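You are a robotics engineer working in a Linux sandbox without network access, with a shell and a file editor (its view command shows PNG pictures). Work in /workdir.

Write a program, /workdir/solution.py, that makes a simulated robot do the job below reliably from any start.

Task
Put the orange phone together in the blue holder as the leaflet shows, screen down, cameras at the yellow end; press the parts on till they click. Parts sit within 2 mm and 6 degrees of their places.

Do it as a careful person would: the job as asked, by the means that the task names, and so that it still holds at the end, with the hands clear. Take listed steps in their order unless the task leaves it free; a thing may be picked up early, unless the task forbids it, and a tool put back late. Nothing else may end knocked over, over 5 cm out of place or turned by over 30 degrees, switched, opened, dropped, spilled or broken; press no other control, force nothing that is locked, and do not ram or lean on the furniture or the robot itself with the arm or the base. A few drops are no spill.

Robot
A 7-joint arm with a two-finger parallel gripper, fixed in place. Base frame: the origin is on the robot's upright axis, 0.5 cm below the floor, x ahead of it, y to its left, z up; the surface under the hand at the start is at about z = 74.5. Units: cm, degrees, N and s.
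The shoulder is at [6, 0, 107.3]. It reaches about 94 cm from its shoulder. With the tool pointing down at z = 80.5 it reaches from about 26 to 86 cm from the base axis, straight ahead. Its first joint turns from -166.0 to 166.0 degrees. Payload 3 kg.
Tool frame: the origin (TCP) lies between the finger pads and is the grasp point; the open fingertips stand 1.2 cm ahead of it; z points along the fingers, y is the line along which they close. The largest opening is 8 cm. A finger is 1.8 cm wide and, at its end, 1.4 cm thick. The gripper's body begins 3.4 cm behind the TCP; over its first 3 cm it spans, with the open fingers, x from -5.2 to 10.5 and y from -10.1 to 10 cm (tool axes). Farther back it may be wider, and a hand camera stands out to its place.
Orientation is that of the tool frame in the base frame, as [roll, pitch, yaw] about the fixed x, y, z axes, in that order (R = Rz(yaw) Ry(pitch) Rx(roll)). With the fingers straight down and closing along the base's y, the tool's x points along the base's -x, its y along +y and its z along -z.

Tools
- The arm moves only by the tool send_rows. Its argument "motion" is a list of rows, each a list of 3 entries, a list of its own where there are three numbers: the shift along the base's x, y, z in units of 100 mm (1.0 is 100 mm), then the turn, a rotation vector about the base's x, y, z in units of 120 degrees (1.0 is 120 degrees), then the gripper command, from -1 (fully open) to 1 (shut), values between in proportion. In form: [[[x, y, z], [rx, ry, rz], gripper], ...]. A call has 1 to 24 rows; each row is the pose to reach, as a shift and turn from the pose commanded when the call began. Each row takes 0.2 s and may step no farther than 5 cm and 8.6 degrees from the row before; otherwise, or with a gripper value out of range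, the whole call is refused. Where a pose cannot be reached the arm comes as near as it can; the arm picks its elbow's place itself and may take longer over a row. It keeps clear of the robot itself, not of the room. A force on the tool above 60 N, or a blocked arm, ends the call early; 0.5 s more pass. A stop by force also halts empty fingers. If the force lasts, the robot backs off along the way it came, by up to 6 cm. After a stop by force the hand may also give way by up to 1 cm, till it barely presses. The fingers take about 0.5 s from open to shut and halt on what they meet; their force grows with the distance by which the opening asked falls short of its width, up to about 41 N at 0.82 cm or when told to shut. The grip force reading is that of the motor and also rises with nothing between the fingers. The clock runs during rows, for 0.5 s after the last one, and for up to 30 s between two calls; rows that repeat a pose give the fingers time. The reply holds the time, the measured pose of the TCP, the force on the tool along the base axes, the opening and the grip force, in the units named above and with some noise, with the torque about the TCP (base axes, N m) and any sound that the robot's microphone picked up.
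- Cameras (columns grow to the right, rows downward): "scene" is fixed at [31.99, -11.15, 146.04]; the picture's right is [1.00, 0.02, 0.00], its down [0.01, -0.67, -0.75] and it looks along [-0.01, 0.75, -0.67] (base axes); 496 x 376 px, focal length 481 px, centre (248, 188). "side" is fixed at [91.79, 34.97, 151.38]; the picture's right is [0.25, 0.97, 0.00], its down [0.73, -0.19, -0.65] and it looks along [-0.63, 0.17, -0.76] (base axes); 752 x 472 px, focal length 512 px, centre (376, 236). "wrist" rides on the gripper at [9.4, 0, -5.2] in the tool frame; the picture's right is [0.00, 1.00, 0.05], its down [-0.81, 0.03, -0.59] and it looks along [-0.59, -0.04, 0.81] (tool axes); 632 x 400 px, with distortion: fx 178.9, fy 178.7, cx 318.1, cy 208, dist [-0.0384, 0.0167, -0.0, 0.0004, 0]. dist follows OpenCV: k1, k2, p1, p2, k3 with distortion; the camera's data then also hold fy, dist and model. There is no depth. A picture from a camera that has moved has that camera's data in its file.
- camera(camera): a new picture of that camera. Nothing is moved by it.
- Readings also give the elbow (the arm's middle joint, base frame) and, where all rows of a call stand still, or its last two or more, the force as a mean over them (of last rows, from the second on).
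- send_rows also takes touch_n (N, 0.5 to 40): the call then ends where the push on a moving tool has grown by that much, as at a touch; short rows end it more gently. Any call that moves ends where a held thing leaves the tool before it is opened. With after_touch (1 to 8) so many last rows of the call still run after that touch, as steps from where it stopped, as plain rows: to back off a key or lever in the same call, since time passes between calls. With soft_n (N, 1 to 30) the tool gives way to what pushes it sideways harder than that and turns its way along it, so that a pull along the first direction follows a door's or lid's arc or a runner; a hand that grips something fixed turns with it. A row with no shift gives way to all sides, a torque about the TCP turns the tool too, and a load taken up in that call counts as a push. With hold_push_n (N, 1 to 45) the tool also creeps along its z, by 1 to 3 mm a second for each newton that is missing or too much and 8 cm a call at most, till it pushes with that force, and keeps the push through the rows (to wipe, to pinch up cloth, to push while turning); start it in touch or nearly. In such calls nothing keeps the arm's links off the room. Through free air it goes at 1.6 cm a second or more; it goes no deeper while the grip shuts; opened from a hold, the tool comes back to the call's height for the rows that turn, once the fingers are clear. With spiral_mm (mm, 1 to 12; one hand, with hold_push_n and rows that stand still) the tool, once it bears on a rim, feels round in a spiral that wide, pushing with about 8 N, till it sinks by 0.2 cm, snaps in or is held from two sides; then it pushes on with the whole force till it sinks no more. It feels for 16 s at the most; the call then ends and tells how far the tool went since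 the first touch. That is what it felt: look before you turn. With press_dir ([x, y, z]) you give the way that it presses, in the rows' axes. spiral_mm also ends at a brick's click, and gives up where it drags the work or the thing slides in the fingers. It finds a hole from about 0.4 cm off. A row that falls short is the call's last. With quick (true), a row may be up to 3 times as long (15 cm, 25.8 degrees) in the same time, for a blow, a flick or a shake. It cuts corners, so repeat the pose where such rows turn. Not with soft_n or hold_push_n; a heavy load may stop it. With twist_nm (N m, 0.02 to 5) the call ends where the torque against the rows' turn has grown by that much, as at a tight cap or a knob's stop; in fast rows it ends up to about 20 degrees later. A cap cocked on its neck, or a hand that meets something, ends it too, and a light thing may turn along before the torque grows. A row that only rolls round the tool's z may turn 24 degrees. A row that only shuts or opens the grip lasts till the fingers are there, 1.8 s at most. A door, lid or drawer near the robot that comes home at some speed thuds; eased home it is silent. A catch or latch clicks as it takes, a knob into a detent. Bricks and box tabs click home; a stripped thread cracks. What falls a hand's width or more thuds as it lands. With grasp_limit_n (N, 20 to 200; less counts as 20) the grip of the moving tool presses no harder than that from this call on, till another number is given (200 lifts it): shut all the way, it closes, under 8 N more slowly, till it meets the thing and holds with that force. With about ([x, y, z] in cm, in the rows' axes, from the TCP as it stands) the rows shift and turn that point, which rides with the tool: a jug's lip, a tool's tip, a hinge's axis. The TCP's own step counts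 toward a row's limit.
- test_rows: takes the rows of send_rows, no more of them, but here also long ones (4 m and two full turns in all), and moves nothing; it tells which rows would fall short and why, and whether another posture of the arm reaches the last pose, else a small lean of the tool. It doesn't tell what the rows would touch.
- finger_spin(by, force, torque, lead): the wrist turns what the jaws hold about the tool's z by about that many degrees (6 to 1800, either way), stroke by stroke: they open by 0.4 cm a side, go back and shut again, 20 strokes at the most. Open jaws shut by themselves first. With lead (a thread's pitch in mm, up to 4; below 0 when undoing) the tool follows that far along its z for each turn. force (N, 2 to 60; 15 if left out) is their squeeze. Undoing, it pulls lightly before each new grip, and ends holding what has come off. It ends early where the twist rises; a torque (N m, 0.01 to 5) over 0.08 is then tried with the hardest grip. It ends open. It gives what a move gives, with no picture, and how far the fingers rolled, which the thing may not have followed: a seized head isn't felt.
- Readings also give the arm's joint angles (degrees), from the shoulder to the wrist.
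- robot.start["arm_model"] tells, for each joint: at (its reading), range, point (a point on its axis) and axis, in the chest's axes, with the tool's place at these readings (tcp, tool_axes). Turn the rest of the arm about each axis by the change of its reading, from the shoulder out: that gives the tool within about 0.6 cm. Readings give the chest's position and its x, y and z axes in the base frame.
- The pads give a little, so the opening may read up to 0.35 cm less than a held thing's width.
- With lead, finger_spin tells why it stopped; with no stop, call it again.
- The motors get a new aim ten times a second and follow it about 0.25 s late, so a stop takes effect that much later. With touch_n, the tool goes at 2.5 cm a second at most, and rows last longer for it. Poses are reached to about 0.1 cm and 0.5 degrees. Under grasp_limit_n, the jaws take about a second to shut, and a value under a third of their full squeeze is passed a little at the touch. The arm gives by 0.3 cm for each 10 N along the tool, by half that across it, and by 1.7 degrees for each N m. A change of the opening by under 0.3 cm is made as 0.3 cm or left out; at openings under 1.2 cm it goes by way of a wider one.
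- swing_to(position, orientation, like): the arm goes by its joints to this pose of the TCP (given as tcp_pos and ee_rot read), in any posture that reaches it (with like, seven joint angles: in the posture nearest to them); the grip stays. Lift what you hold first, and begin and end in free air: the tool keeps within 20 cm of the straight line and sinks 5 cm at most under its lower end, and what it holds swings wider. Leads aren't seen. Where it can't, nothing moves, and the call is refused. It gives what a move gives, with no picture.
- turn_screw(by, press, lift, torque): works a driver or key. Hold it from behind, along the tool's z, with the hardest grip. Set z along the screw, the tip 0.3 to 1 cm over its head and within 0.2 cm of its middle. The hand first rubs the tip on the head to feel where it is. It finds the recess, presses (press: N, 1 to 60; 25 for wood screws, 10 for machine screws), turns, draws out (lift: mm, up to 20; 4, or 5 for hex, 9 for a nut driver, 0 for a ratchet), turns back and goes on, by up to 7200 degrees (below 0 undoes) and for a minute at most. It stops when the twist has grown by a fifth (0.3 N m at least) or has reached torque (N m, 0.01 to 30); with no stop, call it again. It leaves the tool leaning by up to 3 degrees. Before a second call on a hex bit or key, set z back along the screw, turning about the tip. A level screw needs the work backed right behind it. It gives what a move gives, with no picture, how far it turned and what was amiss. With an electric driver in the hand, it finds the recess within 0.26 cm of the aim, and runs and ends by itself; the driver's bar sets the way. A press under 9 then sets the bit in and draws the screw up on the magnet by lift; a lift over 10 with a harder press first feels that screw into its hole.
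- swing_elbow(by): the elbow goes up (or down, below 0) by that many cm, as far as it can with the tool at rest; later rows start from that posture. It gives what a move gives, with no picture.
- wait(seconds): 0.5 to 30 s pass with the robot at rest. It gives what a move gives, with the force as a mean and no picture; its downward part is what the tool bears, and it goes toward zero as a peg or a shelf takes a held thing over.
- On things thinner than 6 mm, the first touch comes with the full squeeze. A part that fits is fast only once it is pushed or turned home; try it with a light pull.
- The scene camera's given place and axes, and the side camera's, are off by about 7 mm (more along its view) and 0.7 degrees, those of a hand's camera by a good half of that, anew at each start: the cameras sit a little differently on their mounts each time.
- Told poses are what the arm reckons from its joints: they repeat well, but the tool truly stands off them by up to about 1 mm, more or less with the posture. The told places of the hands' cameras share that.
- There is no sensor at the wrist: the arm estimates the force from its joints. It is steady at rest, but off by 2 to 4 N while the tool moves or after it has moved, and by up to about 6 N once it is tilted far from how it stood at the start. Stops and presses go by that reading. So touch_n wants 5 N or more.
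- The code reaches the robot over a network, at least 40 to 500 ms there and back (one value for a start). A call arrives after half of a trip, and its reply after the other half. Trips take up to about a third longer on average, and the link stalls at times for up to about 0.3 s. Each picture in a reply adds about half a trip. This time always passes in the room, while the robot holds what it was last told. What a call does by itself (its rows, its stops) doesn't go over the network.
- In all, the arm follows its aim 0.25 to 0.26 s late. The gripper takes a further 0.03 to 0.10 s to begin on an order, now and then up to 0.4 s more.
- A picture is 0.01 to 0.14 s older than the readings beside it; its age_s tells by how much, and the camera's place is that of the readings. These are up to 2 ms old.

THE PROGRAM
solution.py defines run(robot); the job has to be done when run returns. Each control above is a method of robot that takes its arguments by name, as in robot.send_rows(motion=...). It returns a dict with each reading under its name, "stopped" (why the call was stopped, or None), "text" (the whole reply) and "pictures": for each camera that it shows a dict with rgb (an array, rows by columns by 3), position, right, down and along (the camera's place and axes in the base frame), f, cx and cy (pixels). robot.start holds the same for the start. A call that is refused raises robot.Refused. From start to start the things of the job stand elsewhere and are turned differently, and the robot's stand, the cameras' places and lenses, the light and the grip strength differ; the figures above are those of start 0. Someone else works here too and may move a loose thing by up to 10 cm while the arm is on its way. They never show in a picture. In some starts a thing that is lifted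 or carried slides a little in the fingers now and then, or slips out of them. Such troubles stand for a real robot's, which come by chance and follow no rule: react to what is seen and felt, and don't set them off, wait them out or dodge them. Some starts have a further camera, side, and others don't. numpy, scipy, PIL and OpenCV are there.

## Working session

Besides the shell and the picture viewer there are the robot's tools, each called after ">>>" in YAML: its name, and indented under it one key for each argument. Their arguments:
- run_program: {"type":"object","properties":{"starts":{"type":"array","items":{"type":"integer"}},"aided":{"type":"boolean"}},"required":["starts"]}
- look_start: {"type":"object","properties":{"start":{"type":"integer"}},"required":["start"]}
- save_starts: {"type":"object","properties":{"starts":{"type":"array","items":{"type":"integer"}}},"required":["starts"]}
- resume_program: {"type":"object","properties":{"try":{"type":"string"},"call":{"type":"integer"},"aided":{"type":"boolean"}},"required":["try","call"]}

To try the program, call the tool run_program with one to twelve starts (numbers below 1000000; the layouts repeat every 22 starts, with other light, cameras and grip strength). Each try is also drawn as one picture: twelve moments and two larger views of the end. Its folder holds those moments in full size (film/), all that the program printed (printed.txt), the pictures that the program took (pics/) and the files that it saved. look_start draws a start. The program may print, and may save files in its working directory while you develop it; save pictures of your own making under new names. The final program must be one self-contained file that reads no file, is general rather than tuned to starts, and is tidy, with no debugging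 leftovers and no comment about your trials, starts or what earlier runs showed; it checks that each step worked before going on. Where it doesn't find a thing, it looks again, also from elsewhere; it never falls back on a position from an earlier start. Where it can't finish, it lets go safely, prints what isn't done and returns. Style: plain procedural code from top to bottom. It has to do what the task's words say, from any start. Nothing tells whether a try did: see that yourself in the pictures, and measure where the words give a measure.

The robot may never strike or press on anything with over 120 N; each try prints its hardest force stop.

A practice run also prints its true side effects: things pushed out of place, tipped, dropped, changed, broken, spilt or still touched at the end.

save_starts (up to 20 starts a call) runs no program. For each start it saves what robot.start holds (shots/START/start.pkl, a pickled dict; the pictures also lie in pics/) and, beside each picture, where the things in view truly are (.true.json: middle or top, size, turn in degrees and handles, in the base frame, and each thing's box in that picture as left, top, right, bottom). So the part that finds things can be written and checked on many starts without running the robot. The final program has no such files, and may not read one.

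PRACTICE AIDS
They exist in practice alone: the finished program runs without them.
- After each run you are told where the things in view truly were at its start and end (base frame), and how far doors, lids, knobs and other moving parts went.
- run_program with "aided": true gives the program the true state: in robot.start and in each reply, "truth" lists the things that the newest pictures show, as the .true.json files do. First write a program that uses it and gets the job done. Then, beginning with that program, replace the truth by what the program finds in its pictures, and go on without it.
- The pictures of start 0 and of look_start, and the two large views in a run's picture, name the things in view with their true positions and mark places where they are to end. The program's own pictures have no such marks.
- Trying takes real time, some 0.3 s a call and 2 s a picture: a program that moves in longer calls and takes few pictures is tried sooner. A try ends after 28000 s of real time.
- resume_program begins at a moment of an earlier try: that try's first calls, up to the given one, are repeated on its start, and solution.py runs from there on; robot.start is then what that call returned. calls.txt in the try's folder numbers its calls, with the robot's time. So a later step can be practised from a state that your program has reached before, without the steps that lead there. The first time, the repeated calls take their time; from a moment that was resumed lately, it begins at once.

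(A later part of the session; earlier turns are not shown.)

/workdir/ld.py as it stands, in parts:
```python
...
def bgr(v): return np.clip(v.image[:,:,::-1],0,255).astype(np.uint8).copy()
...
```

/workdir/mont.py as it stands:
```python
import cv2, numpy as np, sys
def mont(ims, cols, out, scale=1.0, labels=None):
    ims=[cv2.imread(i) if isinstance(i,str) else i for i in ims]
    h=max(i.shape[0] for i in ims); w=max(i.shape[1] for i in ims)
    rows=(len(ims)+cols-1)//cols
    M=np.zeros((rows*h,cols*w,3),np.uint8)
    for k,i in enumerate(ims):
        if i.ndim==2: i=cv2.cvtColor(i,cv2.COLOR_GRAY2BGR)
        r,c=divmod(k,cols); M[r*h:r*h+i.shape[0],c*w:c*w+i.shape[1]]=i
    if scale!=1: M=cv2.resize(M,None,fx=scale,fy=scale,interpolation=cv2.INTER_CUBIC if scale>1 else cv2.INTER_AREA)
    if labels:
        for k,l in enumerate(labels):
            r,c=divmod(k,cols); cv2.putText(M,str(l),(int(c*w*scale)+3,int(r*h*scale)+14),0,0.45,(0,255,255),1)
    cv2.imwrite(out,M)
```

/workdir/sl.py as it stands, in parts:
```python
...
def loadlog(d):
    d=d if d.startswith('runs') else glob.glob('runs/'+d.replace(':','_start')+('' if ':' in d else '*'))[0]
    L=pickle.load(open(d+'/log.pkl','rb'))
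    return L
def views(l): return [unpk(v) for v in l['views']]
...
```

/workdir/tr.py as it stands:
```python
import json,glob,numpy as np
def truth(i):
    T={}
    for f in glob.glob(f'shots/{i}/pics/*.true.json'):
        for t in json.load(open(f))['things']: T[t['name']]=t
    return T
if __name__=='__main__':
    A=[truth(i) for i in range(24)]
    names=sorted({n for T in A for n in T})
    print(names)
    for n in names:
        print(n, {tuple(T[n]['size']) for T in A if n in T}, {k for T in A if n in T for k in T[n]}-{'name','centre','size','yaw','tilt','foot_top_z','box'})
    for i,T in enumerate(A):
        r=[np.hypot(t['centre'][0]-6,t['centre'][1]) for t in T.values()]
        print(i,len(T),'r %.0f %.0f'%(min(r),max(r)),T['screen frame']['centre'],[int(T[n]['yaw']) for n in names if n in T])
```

```bash
cd /workdir && cat src/7_work.py; cat devlog.py rs.py sl.py
```

```text
# ---------------------------------------------------------------------------
# Looking for a part and for its seat
# ---------------------------------------------------------------------------

def seat_of(job, name):
    return job.phone @ make_pose(job.scale * np.array(PARTS[name].seat))


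def miss_of(job, name, pose):
    """How far a part is from its seat: the shift in the phone's axes, and the turn."""
    miss = relative(seat_of(job, name), pose)
    return miss[:3, 3], wrap(yaw_of(miss), PARTS[name].period)


def phone_drawing(names):
    """The drawing of these parts put together."""
    return tuple(patch._replace(x=patch.x + x, y=patch.y + y, z=patch.z + z)
                 for name in names for x, y, z in [PARTS[name].seat] for patch in DRAWINGS[name])


def measure_phone(job, name):
    """Measure anew where the phone is around a part's seat: it has some play in the holder."""
    views = look_closely(job, seat_of(job, name)[:3, 3], yaw_of(job.phone) + 90,
                         max(radius_of(name), 2))
    share, pose = fit(views, phone_drawing(job.mounted), job.scale, job.phone,
                      (0.1, 0.1, 0.001, 0.001, 0.001, 0.3), (3, 2, 1.5))
    if share < 0.3:
        raise Trouble("the phone does not look as it should")
    job.phone = pose


def inspect(job, name, guess):
    """Look closely for a part at a place. Gives the confidence that it is there, and its pose."""
    plan = plan_to_seat(job, name, guess)
    heading = heading_and_lean(plan.pick)[0] if plan else bearing(job, guess[:3, 3])
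    views = look_closely(job, guess[:3, 3], heading, radius_of(name))
    if not views:
        return 0, guess
    return locate(views, name, job.scale, guess[:3, 3], 2.5)


def confirm(job, name, guess):
    """The pose of a part if it is found near a guess, seen from right in front; else None."""
    for _ in range(2):
        confidence, pose = inspect(job, name, guess)
        if confidence > SURE and np.linalg.norm(pose[:3, 3] - guess[:3, 3]) < 1.2:
            return pose
        if confidence < SURE - 0.15:
            break
        guess = pose
    return None


def find(job, name):
    """The pose of a part: where it was last, or else wherever it is found on the table."""
    last = job.places.get(name, job.holder)
    pose = confirm(job, name, last)
    if pose is not None:
        return pose
    spots = table_spots(job, POSTS_ABOVE_TABLE / 2)
    near = np.append(last[:2, 3], spots[0, 2])
    for spot in [near, *sorted(spots, key=lambda spot: np.linalg.norm(spot - near))]:
        for confidence, _, guess in sightings(job, spot, [name]):
            pose = confirm(job, name, guess) if confidence > 0.45 else None
            if pose is not None:
                return pose
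    raise Trouble("it was not found")


# ---------------------------------------------------------------------------
# Planning how to take a part
# ---------------------------------------------------------------------------
# pick and put are poses of the hand, held is the part's pose in the hand.

Plan = namedtuple("Plan", "pick put held width")


def grip_pose(y, z, lean, roll=0):
    """The hand closing along x, with the fingertips about y and their lowest edge at z."""
    pose = hand_pose((0, 0, 0), 90, (lean, roll, 0))
    rise = FINGER_HALF_WIDTH * abs(np.sin(np.radians(lean)))
    pose[:3, 3] = (0, y + np.clip(lean / 30, -0.5, 0.5), z + rise) - TIP * pose[:3, 2]
    return pose


def fingertip_pose(job, point, yaw):
    """The hand with its fingertips on a point; if it has to lean, then with their lower edge."""
    for lean in (0, *range(4, 31, 2)):
        pose = hand_pose((0, 0, 0), yaw + 90, lean * direction(yaw))
        pose[:3, 3] = point - pose[:3, :3] @ (FINGER_HALF_WIDTH * (lean > 0), 0, TIP)
        if can_reach(job, raised(pose, -1)):
            return pose
    raise Trouble("the holder is out of reach")


def plan_to_seat(job, name, pose):
    """A grip that takes a part straight to its seat, as upright as can be; None if none does."""
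    part, seat = PARTS[name], seat_of(job, name)
    grips = [grip_pose(*job.scale * np.array(part.grip), lean) for lean in range(0, 31, 2)]
    for grip in [grip for grip in grips if can_reach(job, seat @ grip)][:3]:
        picks = [pose @ level_pose((0, 0, 0), turn) @ grip
                 for turn in range(0, 360, max(part.period, 15))]
        picks = [pick for pick in picks if can_reach(job, pick)]
        if picks:
            pick = min(picks, key=lambda pick: abs(wrist_turn(job, pick)))
            return Plan(pick, seat @ grip, np.linalg.inv(grip), job.scale * DRAWINGS[name][0].width)
    return None


def free_spot(job, radius):
    """The emptiest place on the table in front of the holder."""
    middle = apply(job.holder, (0, -13 - radius, -PAD_ABOVE_TABLE))
    best = (np.inf, middle)
    for view in look_at(job, middle, yaw_of(job.holder) + 90, 14, 26):
        for x, y in product(range(-9, 10, 3), (0, -3, -6)):
            spot = middle + job.holder[:3, :3] @ (x, y, 0)
            tones = shades(sample(view.image, project(view, square_grid(radius + 2, 0.2) + spot)))
            clutter = np.linalg.norm(edge_field(tones), axis=0).mean() + 0.001 * np.hypot(x, y)
            best = min(best, (clutter, spot), key=first)
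    return best[1]


def plan_to_table(job, name, pose, spot):
    """A grip that brings a part to a spot on the table, from where it can go to its seat."""
    part, edge = PARTS[name], DRAWINGS[name][0]
    y, z = job.scale * np.array(part.grip)
    shifts = (0, -4, 4) if edge.length > 10 else (0,)
    options = []
    for turn in range(0, 360, 15 if part.period == 1 else 90 if abs(y) < 2 else 180):
        width = job.scale * (edge.length if turn % 180 else edge.width)
        options += [(abs(lean) + abs(roll) * (1 + width) + abs(along), turn, along, lean, roll, width)
                    for along, lean, roll in product(shifts, range(-33, 34, 3), range(-6, 7, 2))
                    if width < FULL_OPENING - 1]
    for _, turn, along, lean, roll, width in sorted(options):
        depth = min(z, 0.06) if z < 0.3 else z
        depth += width / 2 * abs(np.sin(np.radians(roll)))
        grip = level_pose((0, 0, 0), turn) @ grip_pose(along + y * (abs(y) > 2), depth, lean, roll)
        if not can_reach(job, pose @ grip):
            continue
        for yaw in (0, 45, -45, 90, -90):
            place = level_pose(spot, yaw_of(job.holder) + yaw)
            if can_reach(job, place @ grip) and plan_to_seat(job, name, place):
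                return Plan(pose @ grip, place @ grip, np.linalg.inv(grip), width)
    raise Trouble("it is out of reach")


# ---------------------------------------------------------------------------
# Handling a part
# ---------------------------------------------------------------------------

def holds(job, plan):
    return -0.3 < job.reading["opening"] - plan.width < 0.2


def take(job, name, plan):
    """Grip a part and lift it."""
    job.opening = plan.width + 1.0
    travel(job, plan.pick)
    move(job, raised(plan.pick, 1.0), step=0.5, touch_n=10)
    settle(job, raised(plan.pick, job.pose[2, 3] - plan.pick[2, 3]))
    if feel_down(job, plan.pick) and job.pose[2, 3] > plan.pick[2, 3] + 0.15:
        raise Trouble("the fingers met something beside it")
    settle(job, plan.pick)
    set_opening(job, 0)
    if not holds(job, plan):
        set_opening(job, plan.width + 1.0)
        raise Trouble("the fingers did not get it")
    return take_view(job)


def wiggle(job, radius):
    """Bear down lightly and circle, so that what is under the fingers finds its way in."""
    down = np.array([0, 0, -0.3])
    shift(job, *(down + radius * direction(angle) for angle in range(0, 541, 30)), down, down)


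def let_go(job, plan):
    """Open the fingers a little and draw the hand up."""
    set_opening(job, plan.width + 0.4)
    move(job, above_parts(job, raised(job.pose, 1)), step=0.7)


def put_in(job, name, plan):
    """Lower a part into its seat and let go of it."""
    lift = job.scale * PARTS[name].lift
    for height in (0.8, 0.6):
        move(job, raised(plan.put, height), step=1.0)
        settle(job, raised(plan.put, height))
    if lift:
        if not feel_down(job, raised(plan.put, lift)):
            settle(job, raised(plan.put, lift))
    else:
        if not feel_down(job, raised(plan.put, 0.22)):
            settle(job, raised(plan.put, 0.22))
            feel_down(job, raised(plan.put, -0.25))
        for radius in (0.15, 0.25, 0.35):
            if job.pose[2, 3] > plan.put[2, 3] + 0.25:
                wiggle(job, radius)
    job.places[name] = seat_of(job, name)
    let_go(job, plan)


def put_down(job, name, plan):
    """Lower a part onto the table and let go of it."""
    move(job, raised(plan.put, 1.0), step=0.5, touch_n=10)
    feel_down(job, raised(plan.put, -0.6))
    job.places[name] = job.pose @ plan.held
    let_go(job, plan)


def carry(job, name, pose):
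    """Bring a part to its seat, or else to a place on the table from where it can go there."""
    direct = plan_to_seat(job, name, pose)
    plan = direct or plan_to_table(job, name, pose, free_spot(job, job.scale * radius_of(name)))
    before = take(job, name, plan)
    try:
        travel(job, plan.put)
    except Trouble:
        job.places[name] = level_pose(np.append(job.pose[:2, 3], pose[2, 3] - 1), yaw_of(job.pose @ plan.held))
        raise
    after = take_view(job)
    plan = check_grip(job, name, plan, before, after)
    if direct:
        put_in(job, name, plan)
    else:
        put_down(job, name, plan)


def check_grip(job, name, plan, before, after):
    return plan


def push(job, force):
    """Press straight down, harder and harder up to this force, and ease off. True at a click."""
    clicks, total = job.clicks, np.zeros(3)
    down = -0.25 * (0.3 * direction(bearing(job, job.pose[:3, 3])) + (0, 0, 1))
    for _ in range(24):
        step = down + 0.008 * np.multiply(job.reading["contact_force"], (1, 1, 0))
        shift(job, step / 2, step)
        total += step
        if job.clicks > clicks or job.reading["contact_force"][2] > force or job.reading["stopped"]:
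            break
    job.lowest = job.pose
    if not job.reading["stopped"]:
        shift(job, *np.outer((-0.3, -0.6, -1, -1), total))
    return job.clicks > clicks


def press_home(job, name):
    """Press a part that lies in its seat until it clicks. True if it did."""
    for x, y, z, opening in PARTS[name].presses:
        spot = apply(seat_of(job, name), job.scale * np.array([x, y, z]))
        pose = fingertip_pose(job, spot, yaw_of(job.phone))
        job.opening = job.scale * opening
        travel(job, pose)
        move(job, raised(pose, 0.6), step=1.0)
        settle(job, raised(pose, 0.6))
        feel_down(job, raised(pose, -0.2))
        push(job, 46 if job.clicks == 0 else 15)
        move(job, above_parts(job, pose), step=0.7)
    return job.clicks > 0 or not PARTS[name].presses


def mount(job, name):
    """Get a part into its seat and press it home."""
    for _ in range(6):
        try:
            if job.mounted:
                measure_phone(job, name)
            for _ in range(4):
                pose = find(job, name)
                job.places[name] = pose = level_pose(pose[:3, 3], yaw_of(pose))
                miss, turn = miss_of(job, name, pose)
                if np.hypot(*miss[:2]) < 0.2 and abs(miss[2]) < 0.4 and abs(turn) < 8:
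                    if press_home(job, name):
                        job.mounted.append(name)
                        return
                    break
                job.clicks = 0
                carry(job, name, pose)
        except Trouble as trouble:
            print(f"{name}: {trouble}; trying again")
    raise Trouble(f"the {name} could not be put in")


def run(robot):
    job = begin(robot)
    try:
        find_holder(job)
        find_leaflet(job)
        feel_holder(job)
        job.phone = job.holder = calibrate(job, "holder", job.holder)
        survey(job)
        for name in PARTS:
            mount(job, name)
            if name == "screen frame":
                job.phone = calibrate(job, name, job.phone)
    except (Trouble, robot.Refused) as trouble:
        print(f"Not done: {trouble}. Missing:", ", ".join(list(PARTS)[len(job.mounted):]))
    move(job, raised(job.pose, 10))


# ---- development logging ----
import pickle, time
LOG=[];TXT=open('log.txt','w')
def say(*a): print(*a,file=TXT,flush=True)
def pk(v): return SimpleNamespace(**dict(vars(v),image=cv2.imencode('.png',np.clip(v.image,0,255).astype(np.uint8))[1],clear=np.packbits(v.clear>0)))
def keep(job,tag,views,**k): LOG.append(dict(tag=tag,views=[pk(v) for v in views],scale=job.scale,tool=job.pose,phone=job.phone,mounted=list(job.mounted),**k));return len(LOG)-1
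def mm(a): return ' '.join('%.1f'%(10*x) for x in a)
def ps(P): return '(%.2f %.2f %.2f) %.1f'%(*P[:3,3],yaw_of(P))
D=SimpleNamespace(views=[],calls=0,tr='',job=None,states={})
def hook(f):
    old=globals()[f.__name__[2:]]
    globals()[f.__name__[2:]]=lambda *a,**k:f(old,*a,**k)
@hook
def h_take_view(old,job):
    v=old(job);D.views.append(v);D.views=D.views[-14:];return v
@hook
def h_send(old,job,steps,**k):
    old(job,steps,**k);t=job.reading['text'];D.job=job
    x=[l[:60] for l in t.split('\n') if l.startswith('heard') or 'reach' in l or (l.startswith('stopped') and 'as much as' not in l)]
    if x: say('    !',D.calls,x,ps(job.pose))
    D.tr+=' %.0f/%.0f:%.1f'%(job.reading['contact_force'][2],np.dot(job.reading['contact_force'],direction(bearing(job,job.pose[:3,3]))),(job.pose[2,3]-getattr(D,'z',0))*10)
@hook
def h_fit_camera(old,views,name,scale,guess):
    r=old(views,name,scale,guess);say('cal',keep(D.job,'c '+name,views,name=name,pose=r[2]),name,'%.2f s=%.4f'%r[:2],ps(r[2]),r[3][:3,3].round(2),turn_between(np.eye(4),r[3]).round(2),'f',views[0].focal[0]);return r
@hook
def h_locate(old,views,name,*a):
    r=old(views,name,*a);m,t=miss_of(D.job,name,r[1])
    say('  loc',keep(D.job,'l '+name,views,name=name,pose=r[1]),'%.2f'%r[0],ps(r[1]),'tilt %.1f'%tilt_of(r[1]),('miss '+mm(m)+' %.1f'%t) if np.linalg.norm(m)<3 else '');return r
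@hook
def h_measure_phone(old,job,name):
    P=job.phone
    try: old(job,name)
    finally: d=relative(P,job.phone);say('  phone',keep(job,'p '+name,D.views[-2:],name=name,pose=seat_of(job,name)),mm(d[:2,3]),'%.2f'%yaw_of(d))
@hook
def h_sightings(old,job,spot,names):
    r=old(job,spot,names)
    if r: i=keep(job,'s '+r[0][1],D.views[-1:],name=r[0][1],pose=r[0][2],spot=spot,holder=job.holder)
    if len(r)==1: say('  sight',i,'%.2f'%r[0][0],ps(r[0][2]))
    return r
@hook
def h_survey(old,job):
    old(job);say('survey',{n:ps(p) for n,p in job.places.items()});say('leaflet',ps(relative(job.holder,job.leaflet)))
@hook
def h_take(old,job,name,plan):
    try: return old(job,name,plan)
    finally: say('  take',D.calls,'off',mm((job.pose-plan.pick)[:3,3]),'open %.2f/%.2f'%(job.reading['opening'],plan.width),'lean %.0f wrist %.0f'%(tilt_of(plan.pick),wrist_turn(job,plan.pick)));D.tp=job.pose
@hook
def h_check_grip(old,job,name,plan,before,after):
    a=fit([before],DRAWINGS[name],job.scale,D.tp@plan.held,(.02,.2,.02,2,.5,2));b=fit([after],DRAWINGS[name],job.scale,job.pose@plan.held,(.02,.2,.02,2,.5,2))
    o=''
    for (q,P),T in ((a,D.tp),(b,job.pose)): d=relative(T@plan.held,P);o+=' | %.2f '%q+mm(d[:3,3])+' '+str(turn_between(np.eye(4),d).round(1))
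    say('  hand',keep(job,'h '+name,[before,after],name=name,pose=job.pose@plan.held,poses=[D.tp@plan.held,job.pose@plan.held],held=plan.held),o,job.reading['opening'])
    return old(job,name,plan,before,after)
@hook
def h_let_go(old,job,plan):
    say('  letgo',D.calls,mm(job.phone[:3,:3].T@(job.pose-plan.put)[:3,3]),job.reading['contact_force']);old(job,plan)
@hook
def h_wiggle(old,job,*a):
    z=job.pose[2,3];old(job,*a);say('  wiggle',a,mm([job.pose[2,3]-z]))
@hook
def h_fingertip_pose(old,*a):
    r=old(*a);D.z=r[2,3];D.fp=r;return r
@hook
def h_push(old,job,*a):
    D.tr='';z=job.pose[2,3];r=old(job,*a);say('  push',D.calls,'lean %.0f'%tilt_of(job.pose),mm([z-D.z]),'|',D.tr,'| xy',mm(job.holder[:2,:2].T@(job.lowest-D.fp)[:2,3]));return r
@hook
def h_mount(old,job,name):
    say('==',name,'call',D.calls,'t',job.reading['t']);D.states[name]=(D.calls,pickle.dumps({k:v for k,v in vars(job).items() if k not in('robot','reading')}))
    return old(job,name)
class Counting:
    def __init__(s,r): s.r=r;s.start=r.start;s.Refused=r.Refused
    def __getattr__(s,n):
        def f(**k): D.calls+=1;return getattr(s.r,n)(**k)
        return f
@hook
def h_run(old,robot):
    try: (resume if 'resume' in globals() else old)(Counting(robot))
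    finally: pickle.dump(LOG,open('log.pkl','wb'));pickle.dump(D.states,open('states.pkl','wb'));say('cpu',time.process_time())
# usage: rs.py rundir partname  -> prints a prelude restoring job state
import sys,pickle,base64,glob
d=glob.glob('runs/'+sys.argv[1].replace(':','_start')+('' if ':' in sys.argv[1] else '*'))[0]
c,b=pickle.load(open(d+'/states.pkl','rb'))[sys.argv[2]]
print(f'''
def restore(robot):
    import base64
    job=SimpleNamespace(**pickle.loads(base64.b64decode({base64.b64encode(b)!r})),robot=robot,reading=robot.start)
    if 'tcp_pos' in robot.start: job.pose=tool_pose(robot.start)
    D.calls={c};D.job=job
    return job
''');print(d,'call',c,file=sys.stderr)
import sys,glob,re
from ld import *
def unpk(v):
    if v.image.ndim<3:
        v.image=cv2.imdecode(v.image,1).astype(np.float32);v.clear=np.unpackbits(v.clear).reshape(v.image.shape[:2]).astype(np.float32)
    return v
def loadlog(d):
    d=d if d.startswith('runs') else glob.glob('runs/'+d.replace(':','_start')+('' if ':' in d else '*'))[0]
    L=pickle.load(open(d+'/log.pkl','rb'))
    return L
def views(l): return [unpk(v) for v in l['views']]
def crop(v,P,n,s,size=400,draw=True,R=None,drawing=None,DP=None):
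    r=R or max(radius_of(n)*1.15,1.8)
    c=project(v,apply(P,(0,0,face_height(n))));d=(P[:3,3]-v.pose[:3,3])@v.pose[:3,2];h=r/d*v.focal[0]*1.15;k=size/2/h
    M=np.array([[k,0,size/2-k*c[0]],[0,k,size/2-k*c[1]]])
    im=cv2.warpAffine(np.uint8(255*(bgr(v)/255.)**.75),M,(size,size),flags=cv2.INTER_CUBIC)
    if draw:
        pts,nr,walls,_=edge_model(drawing or DRAWINGS[n]);Q=P if DP is None else DP
        f=((v.pose[:3,3]-apply(Q,pts*s))*(nr@Q[:3,:3].T)).sum(1)>0;pts=pts-np.outer(walls*f,(0,0,1))
        for p in project(v,apply(Q,pts*s))@M[:,:2].T+M[:,2]: cv2.circle(im,(int(p[0]*16),int(p[1]*16)),8,(255,0,255),-1,cv2.LINE_AA,4)
    return im
if __name__=='__main__':
    ims=[];lab=[];items=[]
    for a in sys.argv[1:]:
        if re.match(r'0\d\d(:\d+)?$',a): L=loadlog(a);continue
        I=[int(x) for x in a.split(',')] if a[0].isdigit() else [i for i,l in enumerate(L) if re.search(a,l['tag'])]
        items+=[(i,L[i],k,v) for i in I for k,v in enumerate(views(L[i]))]
    n=len(items);cols=2 if n<=4 else 3 if n<=6 else 4 if n<=12 else 6 if n<=24 else 8
    for i,l,k,v in items:
        P=l['poses'][k] if 'poses' in l else l['pose'];ph=l['tag'][0]=='p'
        ims.append(crop(v,P,l['name'],l['scale'],1260//cols,R=3.5 if ph else None,drawing=phone_drawing(l['mounted']) if ph else None,DP=l['phone'] if ph else None));lab.append(f"{i} {l['tag']}")
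    mont(ims,cols,'v/a.png',1,lab)
```

```bash
cd /workdir && ls runs && cat runs/012_start4/log.txt | head -120; ls runs/012_start4; ls runs/014*; cat ld.py
```

```text
003_start4
004_start4
005_start23
006_start23
007_start23
008_start10
008_start12
008_start15
008_start19
008_start2
008_start20
008_start21
008_start6
009_start23
010_start23
011_start23
012_start4
013_start4
014_start4
  push 15 lean 0 -0.9 |  6/1:-0.9 11/-1:-0.9 2/-1:-0.9 | xy 0.4 -0.1
cal 0 holder 0.66 s=0.9452 (67.11 11.78 76.21) -90.5 [0.15 0.11 0.43] [ 0.19 -0.33 -0.25] f 192.7
survey {'screen frame': '(58.73 -2.43 75.42) 81.9', 'back shell': '(54.35 -20.67 75.45) 81.6', 'charging coil': '(61.90 -12.09 75.53) 87.7', 'battery': '(53.48 -11.45 75.29) 60.1', 'vibration motor': '(62.95 48.34 75.62) 0.0', 'flex strip': '(59.48 31.04 75.61) 75.1', 'fingerprint reader': '(55.74 43.47 75.58) 6.3', 'earpiece': '(54.75 37.84 75.63) 80.6', 'loudspeaker': '(66.67 35.95 75.54) 99.4', 'heat spreader': '(56.92 49.39 75.61) 67.4', 'lens cover': '(67.37 41.18 75.59) 97.9', 'main board': '(53.75 25.89 75.50) 91.1', 'small camera': '(61.61 42.34 75.60) 78.7', 'large camera': '(60.48 37.09 75.58) 62.1', 'charge board': '(63.26 24.47 75.60) 79.5', 'memory module': '(68.68 47.16 75.57) 82.9'}
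leaflet (-9.68 18.83 3.79) 4.5
== screen frame call 71 t 139.4
  loc 22 0.76 (58.58 -2.41 75.58) 82.1 tilt 1.4 
  take 88 off -0.0 -0.1 -0.3 open 5.54/5.67 lean 0 wrist 175
  hand 23  | 0.83 -0.3 -0.7 -0.1 [-0.3  0.1 -0. ] | 0.92 -0.2 1.8 -0.0 [-0.4  0.1  0. ] 5.54
    ! 93 ['stopped in row 2: the held thing left the tool; the commande'] (66.49 11.77 78.28) 179.6
  wiggle (0.15,) 0.0
  wiggle (0.25,) -0.4
  wiggle (0.35,) -0.2
  letgo 105 -0.6 0.4 5.3 [-6.9, 2.1, 17.1]
  loc 24 0.74 (67.31 14.30 76.31) -98.2 tilt 0.4 miss -25.2 1.7 1.0 -7.7
  loc 25 0.74 (66.98 14.38 76.63) -98.2 tilt 1.1 miss -26.0 -1.5 4.2 -7.7
  take 131 off 0.2 0.6 0.1 open 5.54/5.67 lean 0 wrist -22
  hand 26  | 0.89 -0.2 0.9 -0.2 [0.9 0.1 0.1] | 0.84 -0.1 1.1 -0.2 [ 1.1 -0.   0.2] 5.54
  wiggle (0.15,) -3.7
  letgo 148 0.1 -0.7 0.3 [-4.6, 0.7, -0.2]
  loc 27 0.73 (67.11 11.73 76.19) -90.7 tilt 1.2 miss 0.5 0.0 -0.2 -0.2
cal 28 screen frame 0.90 s=0.9186 (67.12 11.74 76.21) -91.0 [0.14 0.05 0.49] [-0.08 -0.26  0.1 ] f 192.7
== charge board call 167 t 261.9
  phone 29 -0.1 -0.2 0.04
  loc 30 0.77 (63.23 24.44 75.67) 82.1 tilt 0.4 
  take 191 off 0.9 -0.1 0.3 open 4.99/4.96 lean 0 wrist 149
  hand 31  | 0.74 -0.0 -0.5 -0.0 [ 0.4 -0.1 -0.7] | 0.72 0.2 -0.1 -0.0 [ 0.   0.2 -0.6] 4.99
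  letgo 208 -0.4 0.9 4.7 [-1.7, 0.0, -0.5]
  loc 32 0.71 (62.35 11.86 76.96) -89.1 tilt 1.6 miss -0.3 1.7 3.8 1.8
    ! 226 ['heard: snap'] (62.10 11.83 78.09) 178.9
  push 227 lean 0 3.5 |  2/1:1.3 5/1:0.8 9/-0:0.7 14/1:-0.4 0/-1:4.0 | xy -0.0 -0.8
== main board call 228 t 334.6
  phone 33 0.4 -0.2 0.12
  loc 34 0.77 (53.72 26.05 75.66) 90.8 tilt 0.1 
  take 252 off -0.2 -0.1 0.5 open 4.99/4.96 lean 0 wrist 153
  hand 35  | 0.87 0.0 -1.5 -0.0 [-0.   0.1 -0.6] | 0.89 0.0 -1.8 -0.0 [-0.1  0.1 -0.4] 4.99
    ! 275 ['heard: snap'] (70.11 11.67 77.95) 179.3
  letgo 275 0.0 0.5 1.4 [0.1, 0.8, 0.0]
  loc 36 0.77 (71.07 11.65 76.61) -90.9 tilt 0.2 miss 0.1 1.0 0.4 -0.1
  push 289 lean 0 0.0 |  8/-2:0.0 12/-1:-0.1 15/-1:-0.1 4/-2:0.0 | xy -0.1 -0.0
== flex strip call 290 t 404.0
  phone 37 0.0 0.7 -0.02
  loc 38 0.75 (59.86 31.04 75.53) 75.3 tilt 0.5 
  take 308 off -0.4 -0.5 0.4 open 1.03/1.01 lean 0 wrist -43
  hand 39  | 0.66 -0.3 -0.0 0.1 [ 2.4 -0.  -0.4] | 0.56 -0.3 -0.8 0.0 [ 0.3 -0.  -0.6] 1.03
  letgo 326 -0.6 0.1 0.3 [-0.3, 2.8, 5.6]
  loc 40 0.71 (65.74 11.80 76.74) 89.5 tilt 0.6 miss -0.7 -3.7 1.7 0.3
  take 348 off 0.4 -0.0 0.2 open 1.03/1.01 lean 0 wrist -11
  hand 41  | 0.68 0.0 0.5 0.1 [ 2.2 -0.   0.2] | 0.62 -0.1 0.9 0.1 [0.8 0.1 0.1] 1.03
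  letgo 360 -0.1 0.3 0.7 [-0.7, -0.4, 0.9]
  loc 42 0.78 (66.12 11.71 76.54) 89.1 tilt 0.8 miss 0.2 0.1 -0.4 -0.1
  push 385 lean 0 -0.1 |  8/0:-0.2 10/2:-0.2 17/-2:-0.3 21/-1:-0.4 25/-2:-0.6 27/-1:-0.7 30/-0:-0.7 38/0:-0.8 35/2:-0.8 46/-4:-0.9 4/-0:-0.4 | xy -0.2 -0.6
  push 405 lean 0 -0.4 |  8/-2:-0.5 11/-1:-0.6 17/-1:-0.7 20/0:-0.8 27/-2:-0.9 30/-2:-0.9 34/0:-0.9 39/-0:-1.0 44/-2:-1.0 49/-2:-1.1 3/-1:-0.2 | xy -0.2 0.5
  phone 43 -0.6 -0.1 0.10
  loc 44 0.78 (66.06 11.77 76.58) 88.9 tilt 0.7 miss 0.1 -0.4 0.0 -0.4
  push 434 lean 0 -0.2 |  6/-1:-0.3 10/-1:-0.4 14/-2:-0.5 17/-2:-0.6 22/-2:-0.6 27/-2:-0.7 30/-1:-0.7 37/-5:-0.9 36/1:-0.9 43/-1:-1.0 49/-2:-1.0 2/-1:-0.3 | xy -0.3 -0.4
  push 454 lean 0 -0.2 |  9/-1:-0.3 13/-2:-0.4 17/-2:-0.5 22/-2:-0.6 26/-0:-0.7 31/-1:-0.7 36/-1:-0.8 41/-1:-0.9 45/-1:-0.9 48/-0:-1.0 4/-1:-0.3 | xy -0.6 -0.2
  phone 45 -0.0 -0.2 -0.13
  loc 46 0.80 (66.05 11.84 76.55) 89.1 tilt 0.8 miss -0.5 -0.3 -0.3 -0.0
  push 478 lean 0 -0.4 |  8/-2:-0.4 11/-1:-0.5 15/-1:-0.6 18/-0:-0.7 23/-2:-0.8 26/-1:-0.9 33/-1:-1.0 38/-4:-1.0 42/-3:-1.1 49/-3:-1.1 5/-2:-0.5 | xy -0.6 -0.9
  push 498 lean 0 -0.3 |  8/-2:-0.4 11/-1:-0.5 17/-1:-0.6 20/-1:-0.7 26/-1:-0.8 30/-2:-0.8 34/-1:-0.9 39/-1:-1.0 43/-0:-1.0 49/-3:-1.1 4/-2:-0.2 | xy -0.2 -0.3
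  phone 47 -0.1 0.2 0.09
  loc 48 0.79 (66.04 11.81 76.58) 89.1 tilt 0.6 miss -0.1 -0.6 -0.0 -0.1
  push 527 lean 0 -0.4 |  8/-1:-0.4 13/-1:-0.5 16/-2:-0.6 21/-2:-0.7 24/-2:-0.8 28/-1:-0.8 32/0:-0.9 34/-1:-0.9 46/-4:-0.9 39/3:-0.9 49/-2:-1.0 4/-3:-0.3 | xy -0.3 0.2
  push 547 lean 0 -0.2 |  8/-1:-0.3 13/-2:-0.4 17/-1:-0.5 23/-1:-0.6 27/-2:-0.7 30/-1:-0.7 36/-1:-0.7 40/-0:-0.8 46/-3:-0.8 49/-2:-0.9 5/-2:-0.3 | xy 0.1 0.3
  phone 49 -0.0 0.2 0.01
  loc 50 0.77 (66.09 11.81 76.57) 89.1 tilt 0.5 miss -0.1 -0.2 -0.1 -0.1
  push 577 lean 0 -0.3 |  6/-0:-0.3 10/0:-0.4 17/-3:-0.5 19/-1:-0.6 24/-2:-0.7 28/-3:-0.7 30/-1:-0.8 34/-1:-0.8 37/0:-0.9 38/2:-0.9 45/-1:-1.0 59/-5:-1.0 4/-2:-0.2 | xy 0.0 -0.2
  push 597 lean 0 -0.3 |  8/-1:-0.4 14/-2:-0.5 18/-0:-0.6 24/-3:-0.7 28/-2:-0.8 32/-1:-0.8 37/-1:-0.8 40/-0:-0.9 46/-1:-0.9 50/-2:-1.0 5/-1:-0.2 | xy -0.0 -0.1
  phone 51 0.1 0.1 -0.06
  loc 52 0.77 (66.16 11.79 76.54) 88.6 tilt 0.8 miss -0.1 0.3 -0.4 -0.6
  push 621 lean 0 -0.4 |  10/-3:-0.5 13/-1:-0.5 14/0:-0.6 24/-4:-0.7 24/-2:-0.8 28/-2:-0.8 36/-3:-0.9 36/-1:-0.5 45/-3:-0.6 38/3:-0.6 48/-0:-0.7 6/-2:-0.2 | xy -0.3 -0.8
  push 641 lean 0 -0.3 |  9/-0:-0.4 12/1:-0.5 18/-2:-0.6 22/-2:-0.7 27/-0:-0.8 31/0:-0.8 36/-2:-0.9 41/-1:-1.0 45/-0:-1.0 50/-0:-1.1 4/-1:-0.3 | xy -0.0 0.5
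cpu 76.381807373
calls.txt
film
film.png
log.pkl
log.txt
pics
printed.txt
solution.py
states.pkl
calls.txt
film
film.png
log.pkl
log.txt
pics
printed.txt
solution.py
states.pkl
import pickle,numpy as np,cv2
from core import *
from mont import mont
from tr import truth
def load(s):
    D=pickle.load(open(f'runs/008_start{s}/views.pkl','rb'))
    for k in ('over','leaf','cal','sur'):
        for v in D[k]: v.image=v.image.astype(np.float32);v.clear=v.clear.astype(np.float32)
    return D
def bgr(v): return np.clip(v.image[:,:,::-1],0,255).astype(np.uint8).copy()
def ortho(v,P,w,h,res,z=0):
    a=(np.arange(int(w/res))+.5)*res-w/2;b=-((np.arange(int(h/res))+.5)*res-h/2)
    G=np.stack(list(np.meshgrid(a,b))+[np.full((len(b),len(a)),z)],-1)
    return np.clip(sample(v.image,project(v,apply(P,G)),cv2.INTER_CUBIC)[:,:,::-1],0,255).astype(np.uint8).copy()
TN={'screen frame':'screen frame','charge board':'blue charge board','main board':'green main board','flex strip':'orange flex strip','earpiece':'black earpiece','memory module':'silver memory module','heat spreader':'copper heat spreader','small camera':'small gold camera','large camera':'large black camera','loudspeaker':'white loudspeaker','vibration motor':'round vibration motor','battery':'yellow-edged battery','charging coil':'charging coil','back shell':'orange back shell','fingerprint reader':'round fingerprint reader','lens cover':'lens cover'}
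S8=(2,6,10,12,15,19,20,21)
```

```bash
cd /workdir && sed -n '/^def restore/,$p' solution.py | cut -c1-200; cat runs/014*/log.txt; cat runs/014*/printed.txt | head -30; ls start0 start0/pics
```

```text
def restore(robot):
    import base64
    job=SimpleNamespace(**pickle.loads(base64.b64decode(b'gASVvhAAAAAAAAB9lCiMBHBvc2WUjBZudW1weS5fY29yZS5tdWx0aWFycmF5lIwMX3JlY29uc3RydWN0lJOUjAVudW1weZSMB25kYXJyYXmUk5RLAIWUQwFilIeUUpQoSwFLBEsEhpRoBY
    if 'tcp_pos' in robot.start: job.pose=tool_pose(robot.start)
    D.calls=290;D.job=job
    return job

def resume(robot):
    job=restore(robot);job.scale=.941;job.phone=level_pose((67.12,11.76,76.2),-91.0);n='main board';S=seat_of(job,n)
    plan=plan_to_seat(job,n,S);take(job,n,plan);D.tr='';D.z=job.pose[2,3]
    for k in range(6): shift(job,(0,0,.1),(0,0,.2))
    print('pull',D.tr);print(job.reading['text']);r=robot.camera(camera='wrist');print(r.keys(),r.get('text'));print([t for t in r['truth'] if 'flex' in t['name'] or 'board' in t['name'] or 'frame' in
  take 300 off -0.2 -0.1 -0.0 open 4.99/5.08 lean 0 wrist -11
cpu 0.367954185
pull  0/-2:1.6 1/-3:3.6 1/-2:5.4 -0/-2:7.5 -0/-1:9.6 -1/-1:11.6
t: 537.2
tcp_pos: [70.15, 11.7, 78.97]
ee_rot: [179.9, 0.2, 179.1]
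contact_force: [-1.2, 0.2, -0.9]
moment: [0.02, -0.13, -0.13]
opening: 4.99
grasp_force: 52.1
joint angles: [12.6, 41.1, -2.4, 102.7, 2.8, 36.1, 9.4]
elbow: [32.39, 5.59, 125.71]
joints allow a turn about the tool's z of: [140.0, -250.0]
chest position: [0.01, 0.01, 107.3]
chest axes: [[1.0, 0.0, 0.0], [0.0, 1.0, 0.0], [0.0, 0.0, 1.0]]
dict_keys(['stopped', 'text', 'taken', 'truth', 'pictures']) taken
[{'name': 'screen frame', 'centre': [67.0, 11.7, 77.7], 'size': [5.7, 12.8, 0.8], 'yaw': -91.0, 'tilt': 0, 'foot_top_z': [77.3, 78.0]}, {'name': 'orange flex strip', 'centre': [66.0, 11.8, 78.0], 'size': [1.1, 7.3, 0.7], 'yaw': -91.0, 'tilt': 0, 'foot_top_z': [77.6, 78.3]}, {'name': 'green main board', 'centre': [71.1, 11.7, 77.8], 'size': [5.1, 4.2, 0.3], 'yaw': -91.0, 'tilt': 0, 'foot_top_z': [77.6, 78.0]}, {'name': 'blue charge board', 'centre': [62.0, 11.9, 77.9], 'size': [5.1, 2.1, 0.5], 'yaw': -91.0, 'tilt': 0, 'foot_top_z': [77.6, 78.2]}]
start0:
pics

start0/pics:
000_scene.json
000_scene.png
000_side.json
000_side.png
000_wrist.json
000_wrist.png
```

```bash
cd /workdir && sed -n '/^def resume/,$p' runs/013_start4/solution.py | cut -c1-300; cat runs/013*/log.txt; cat runs/013*/printed.txt | head -30 | cut -c1-400; for r in 009 010 011; do echo == $r; grep -n -i -A6 flex runs/${r}_start23/printed.txt | cut -c1-260 | head -40; done
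```

```text
def resume(robot):
    job=restore(robot);job.scale=.941;job.phone=level_pose((67.12,11.76,76.17),-91.0);n='flex strip';S=seat_of(job,n)
    pose=fingertip_pose(job,apply(S,(0,0,.1)),yaw_of(S));job.opening=0
    travel(job,pose);move(job,raised(pose,.6),1);settle(job,raised(pose,.6));feel_down(job,raised(pose,-.3));push(job,44)
    keep(job,'x',[take_view(job)],name=n,pose=S)
    plan=plan_to_seat(job,n,S);take(job,n,plan);D.tr='';D.z=job.pose[2,3]
    for k in range(10):
        shift(job,(0,0,.1),(0,0,.2))
        if job.pose[2,3]>D.z+.4: break
    say('pull',D.tr);keep(job,'x',[take_view(job)],name=n,pose=S)
    feel_down(job,plan.pick);let_go(job,plan)
    rng=np.random.default_rng(0);T0=above_parts(job,plan.pick)
    for mode in range(4):
        o=''
        for k in range(5):
            T=make_pose(rng.uniform(-3,3,3)+(0,0,4))@T0
            move(job,T,rest=1);e=lambda:mm((job.pose-T)[:3,3]);o+='\n   '+e()
            for j in range(3):
                d=(T-job.pose)[:3,3];u=np.array([1,1,1.])
                if mode==0: shift(job,d,d)
                if mode==1: shift(job,d*0,d*0)
                if mode==2: shift(job,*[d*(j>0)+a*u for a in(.15,-.12,.09,-.06,.03,0)])
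                if mode==3: shift(job,d+.05*unit(d),d)
                o+=' > '+e()
        say('mode',mode,o)
  push 305 lean 0 -0.1 |  6/-2:-0.3 10/-1:-0.4 13/0:-0.5 19/-3:-0.6 22/-0:-0.6 28/-0:-0.7 31/0:-0.7 36/1:-0.8 40/-0:-0.9 44/0:-0.9 49/1:-0.9 2/-0:-0.3 | xy 0.3 -0.4
  take 320 off 0.2 0.5 0.2 open 1.03/1.04 lean 0 wrist -11
pull  -2/-1:1.2 -1/-1:3.7 0/-1:4.9
  letgo 325 0.1 -0.1 1.2 [-0.9, 2.5, 1.1]
mode 0 
   0.2 0.2 -0.5 > 0.2 0.4 -0.4 > 0.0 -1.0 0.6 > 0.1 0.4 -0.7
   -0.2 0.2 0.4 > -0.1 -0.0 0.1 > 0.4 -0.8 0.4 > -0.2 0.3 -0.8
   0.1 -0.3 -0.0 > -0.0 -0.2 0.3 > -0.0 -0.2 0.2 > -0.4 0.7 0.3
   0.1 0.1 -0.7 > -0.0 0.1 -0.5 > 0.2 0.2 0.5 > 0.2 0.2 0.4
   -0.1 -1.0 -0.2 > 0.1 0.5 -0.5 > 0.3 0.5 0.6 > 0.0 -0.7 0.2
mode 1 
   -0.9 0.6 -0.6 > -0.8 0.3 -0.6 > -0.8 0.2 -0.6 > -0.8 0.3 -0.6
   0.3 -0.4 0.4 > 0.3 -0.2 0.6 > 0.3 -0.3 0.5 > 0.3 -0.3 0.6
   -0.7 -0.0 -0.5 > -0.6 -0.0 -0.6 > -0.6 -0.0 -0.5 > -0.6 -0.0 -0.5
   0.4 -0.4 -0.2 > 0.3 -0.1 -0.1 > 0.3 -0.1 -0.2 > 0.3 -0.1 -0.2
   0.2 0.5 0.3 > 0.2 0.3 0.6 > 0.2 0.3 0.5 > 0.2 0.3 0.5
mode 2 
   0.3 -0.4 0.1 > 0.1 -0.5 -0.3 > -0.2 0.5 -0.2 > 0.1 0.3 -0.0
   -0.1 -0.6 0.4 > -0.0 -0.2 0.1 > 0.1 -0.3 0.1 > -0.1 -0.2 -0.0
   0.4 0.0 0.2 > 0.3 0.0 0.1 > 0.2 1.1 0.4 > -0.6 -1.0 -0.6
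   0.6 0.2 -0.0 > 0.3 0.5 0.5 > -0.1 0.2 -0.1 > 0.3 -0.2 0.1
   0.1 -0.1 -0.7 > -0.4 -0.7 -0.1 > 0.5 0.5 -0.1 > -0.1 0.0 0.3
mode 3 
   -0.7 -0.1 -0.4 > 0.3 0.5 0.3 > 0.1 -0.9 -0.5 > 0.4 0.5 0.5
   -0.8 -0.2 -0.5 > 0.1 0.2 0.3 > 0.4 -0.1 -0.0 > 0.4 -0.1 -0.1
   -1.0 -0.1 -0.0 > 0.7 0.0 -0.0 > -0.3 0.4 0.4 > -0.1 -0.1 -0.3
   0.3 -0.2 -0.2 > 0.2 -0.0 0.1 > 0.2 -0.0 0.1 > 0.2 -0.0 0.1
   -0.8 -0.3 -0.0 > 0.2 0.4 -0.1 > 0.2 0.4 -0.0 > -0.5 -0.3 -0.0
cpu 0.720216188
== 009
== 010
4:flex strip fit 0.72 off [-0.1  0.9  0.2] open 1.12 / 1.21 43.3
5-  in hand 0.78 [ 0.47 -0.55  0.84] [-2.5  1.5  1.1] 1.12 stops so far: 1, the hardest at 60 N
6-  touch True [-0.7  0.2  1.3] [0.5, 0.1, 0.9] stops so far: 1, the hardest at 60 N | stopped in row 13: T
7-  push  [4,0|-0.3,-0.3]stops so far: 1, the hardest at 60 N [5,1|-0.8,-0.4]stops so far: 1, the hardest at 60 N [6,1|-1.2,-0.4]stops so far: 1, the hardest at 60 N [8,2|-1.3,-0.7]stops so far: 1, the hardest at 60 N [8,2|-1.4,-1.2]stops so far: 1, the hardes
8-  rel [0.3, 0.3, 0.2] stops so far: 1, the hardest at 60 N
9-  seated 0.74 [ 0.087 -1.319  0.728] [-1.1  1.  -0.2] abs [64.08  21.681 76.055] -89.05
10:  ptouch flex strip True [ 1.1  0.2 -1.4] stops so far: 1, the hardest at 60 N | stopped in row 11: T
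11-  push  [5,0|-0.2,-0.8]stops so far: 1, the hardest at 60 N [6,1|-0.3,-0.9]stops so far: 1, the hardest at 60 N [8,3|-0.8,-1.0]stops so far: 1, the hardest at 60 N [11,3|-0.8,-1.0]stops so far: 1, the hardest at 60 N [12,4|-0.8,-1.1]stops so far: 1, the har
12:  ptouch flex strip True [-0.3 -0.3 -2.3] stops so far: 1, the hardest at 60 N | stopped in row 10: T
13-  push  [4,-1|0.0,0.0]stops so far: 1, the hardest at 60 N [7,1|-0.1,-0.1]stops so far: 1, the hardest at 60 N [9,3|-0.1,-0.2]stops so far: 1, the hardest at 60 N [12,2|-0.1,-0.2]stops so far: 1, the hardest at 60 N [14,3|-0.1,-0.2]stops so far: 1, the hard
14-  seated 0.74 [ 0.027 -1.265  0.465] [-0.6 -1.1  0.2] abs [64.134 21.742 75.788] -88.69
15-earpiece fit 0.91 off [-0.3  0.1  0.5] open 1.39 / 1.52 43.7
16-  in hand 1.00 [ 0.04  0.59 -0.07] [-0.8  0.2 -0.2] 1.39 stops so far: 1, the hardest at 60 N
17-  touch True [ 0.4  0.1 -0.4] [-1.2, 0.7, 1.7] heard: snap | stops so far: 1, the hardest at 60 N | stopped in row 13: T
18-  push  [2,2|-0.5,-0.8]stops so far: 1, the hardest at 60 N [4,3|-0.6,-0.8]stops so far: 1, the hardest at 60 N [7,4|-0.7,-0.9]stops so far: 1, the hardest at 60 N [8,5|-0.7,-0.9]stops so far: 1, the hardest at 60 N [10,6|-0.8,-0.9]stops so far: 1, the hard
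== 011
```

```bash
cd /workdir && python sl.py 012 38,42 && ls v | head -80
```

```text
a.png
b.png
```

View /workdir/v/a.png

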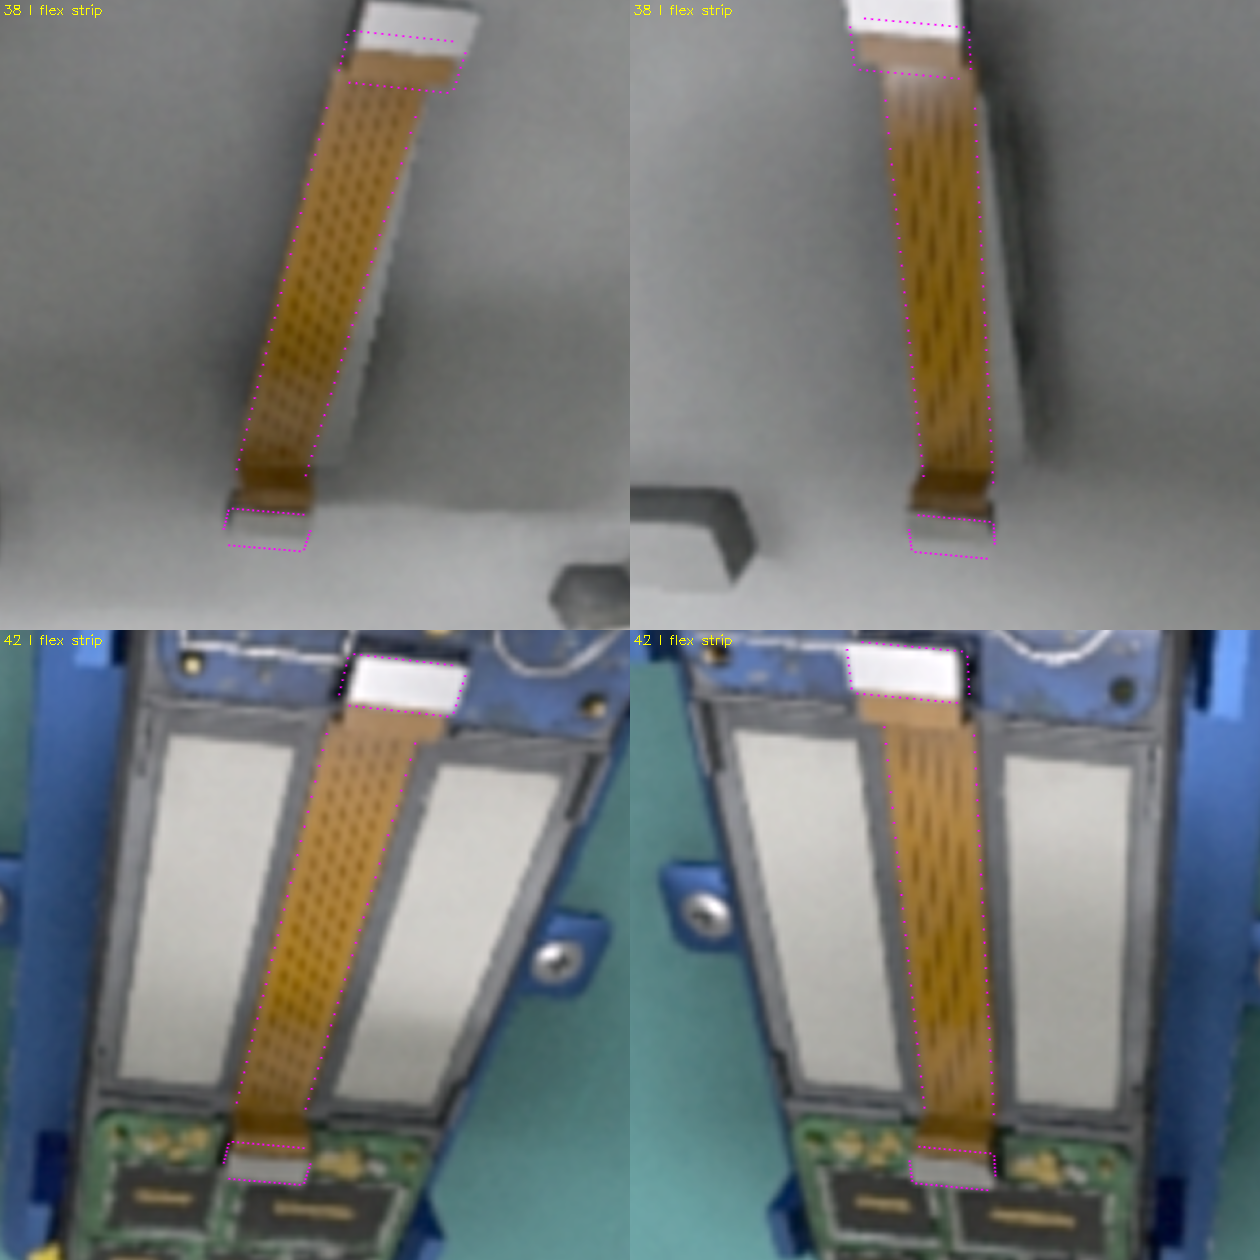

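```bash
cd /workdir && python - <<'E'
from sl import *
L=loadlog('013')
ims=[cv2.resize(bgr(views(l)[0])[60:400,150:490],None,fx=1.8,fy=1.8,interpolation=cv2.INTER_CUBIC) for l in L]
mont(ims,2,'v/a.png',1,[l['tag'] for l in L])
E
sed -n 7p runs/010_start23/printed.txt | sed 's/stops so far: 1, the hardest at 60 N//g'; sed -n 11p runs/010_start23/printed.txt | sed 's/stops so far: 1, the hardest at 60 N//g';sed -n 13p runs/010_start23/printed.txt | sed 's/stops so far: 1, the hardest at 60 N//g'; sed -n '318,330p' runs/012_start4/calls.txt | cut -c1-200
```

```text
  push  [4,0|-0.3,-0.3] [5,1|-0.8,-0.4] [6,1|-1.2,-0.4] [8,2|-1.3,-0.7] [8,2|-1.4,-1.2] [15,-0|-1.5,-1.3] [15,1|-1.6,-1.5] [21,1|-1.6,-1.7] [20,1|-1.7,-1.7] [20,4|-1.9,-2.1] [24,3|-2.3,-2.3] [26,4|-2.3,-2.6]
  push  [5,0|-0.2,-0.8] [6,1|-0.3,-0.9] [8,3|-0.8,-1.0] [11,3|-0.8,-1.0] [12,4|-0.8,-1.1] [15,4|-0.9,-1.1] [17,6|-0.9,-1.1] [18,7|-0.9,-1.3] [22,7|-1.0,-1.4] [23,6|-1.0,-1.4] [26,8|-1.0,-1.4] [28,7|-1.1,-1.5] [30,11|-1.3,-1.2]heard: snap | 
  push  [4,-1|0.0,0.0] [7,1|-0.1,-0.1] [9,3|-0.1,-0.2] [12,2|-0.1,-0.2] [14,3|-0.1,-0.2] [18,4|-0.2,-0.3] [19,4|-0.2,-0.3] [23,5|-0.3,-0.4] [24,5|-0.3,-0.4] [28,5|-0.4,-0.5] [30,7|-0.4,-0.5] [31,7|-0.4,-0.5] [35,8|-0.5,-0.4] [38,9|-0.6,-0.4] [40,8|-0.6,-0.4]
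318 431.2 s send_rows
319 432.2 s send_rows
320 433.3 s send_rows
321 434.3 s send_rows
322 435.2 s send_rows
323 436.2 s send_rows
324 437.2 s send_rows
325 438.1 s send_rows
326 439.3 s send_rows
327 440.7 s send_rows
328 441.8 s send_rows
329 443.3 s send_rows
330 444.5 s send_rows
```

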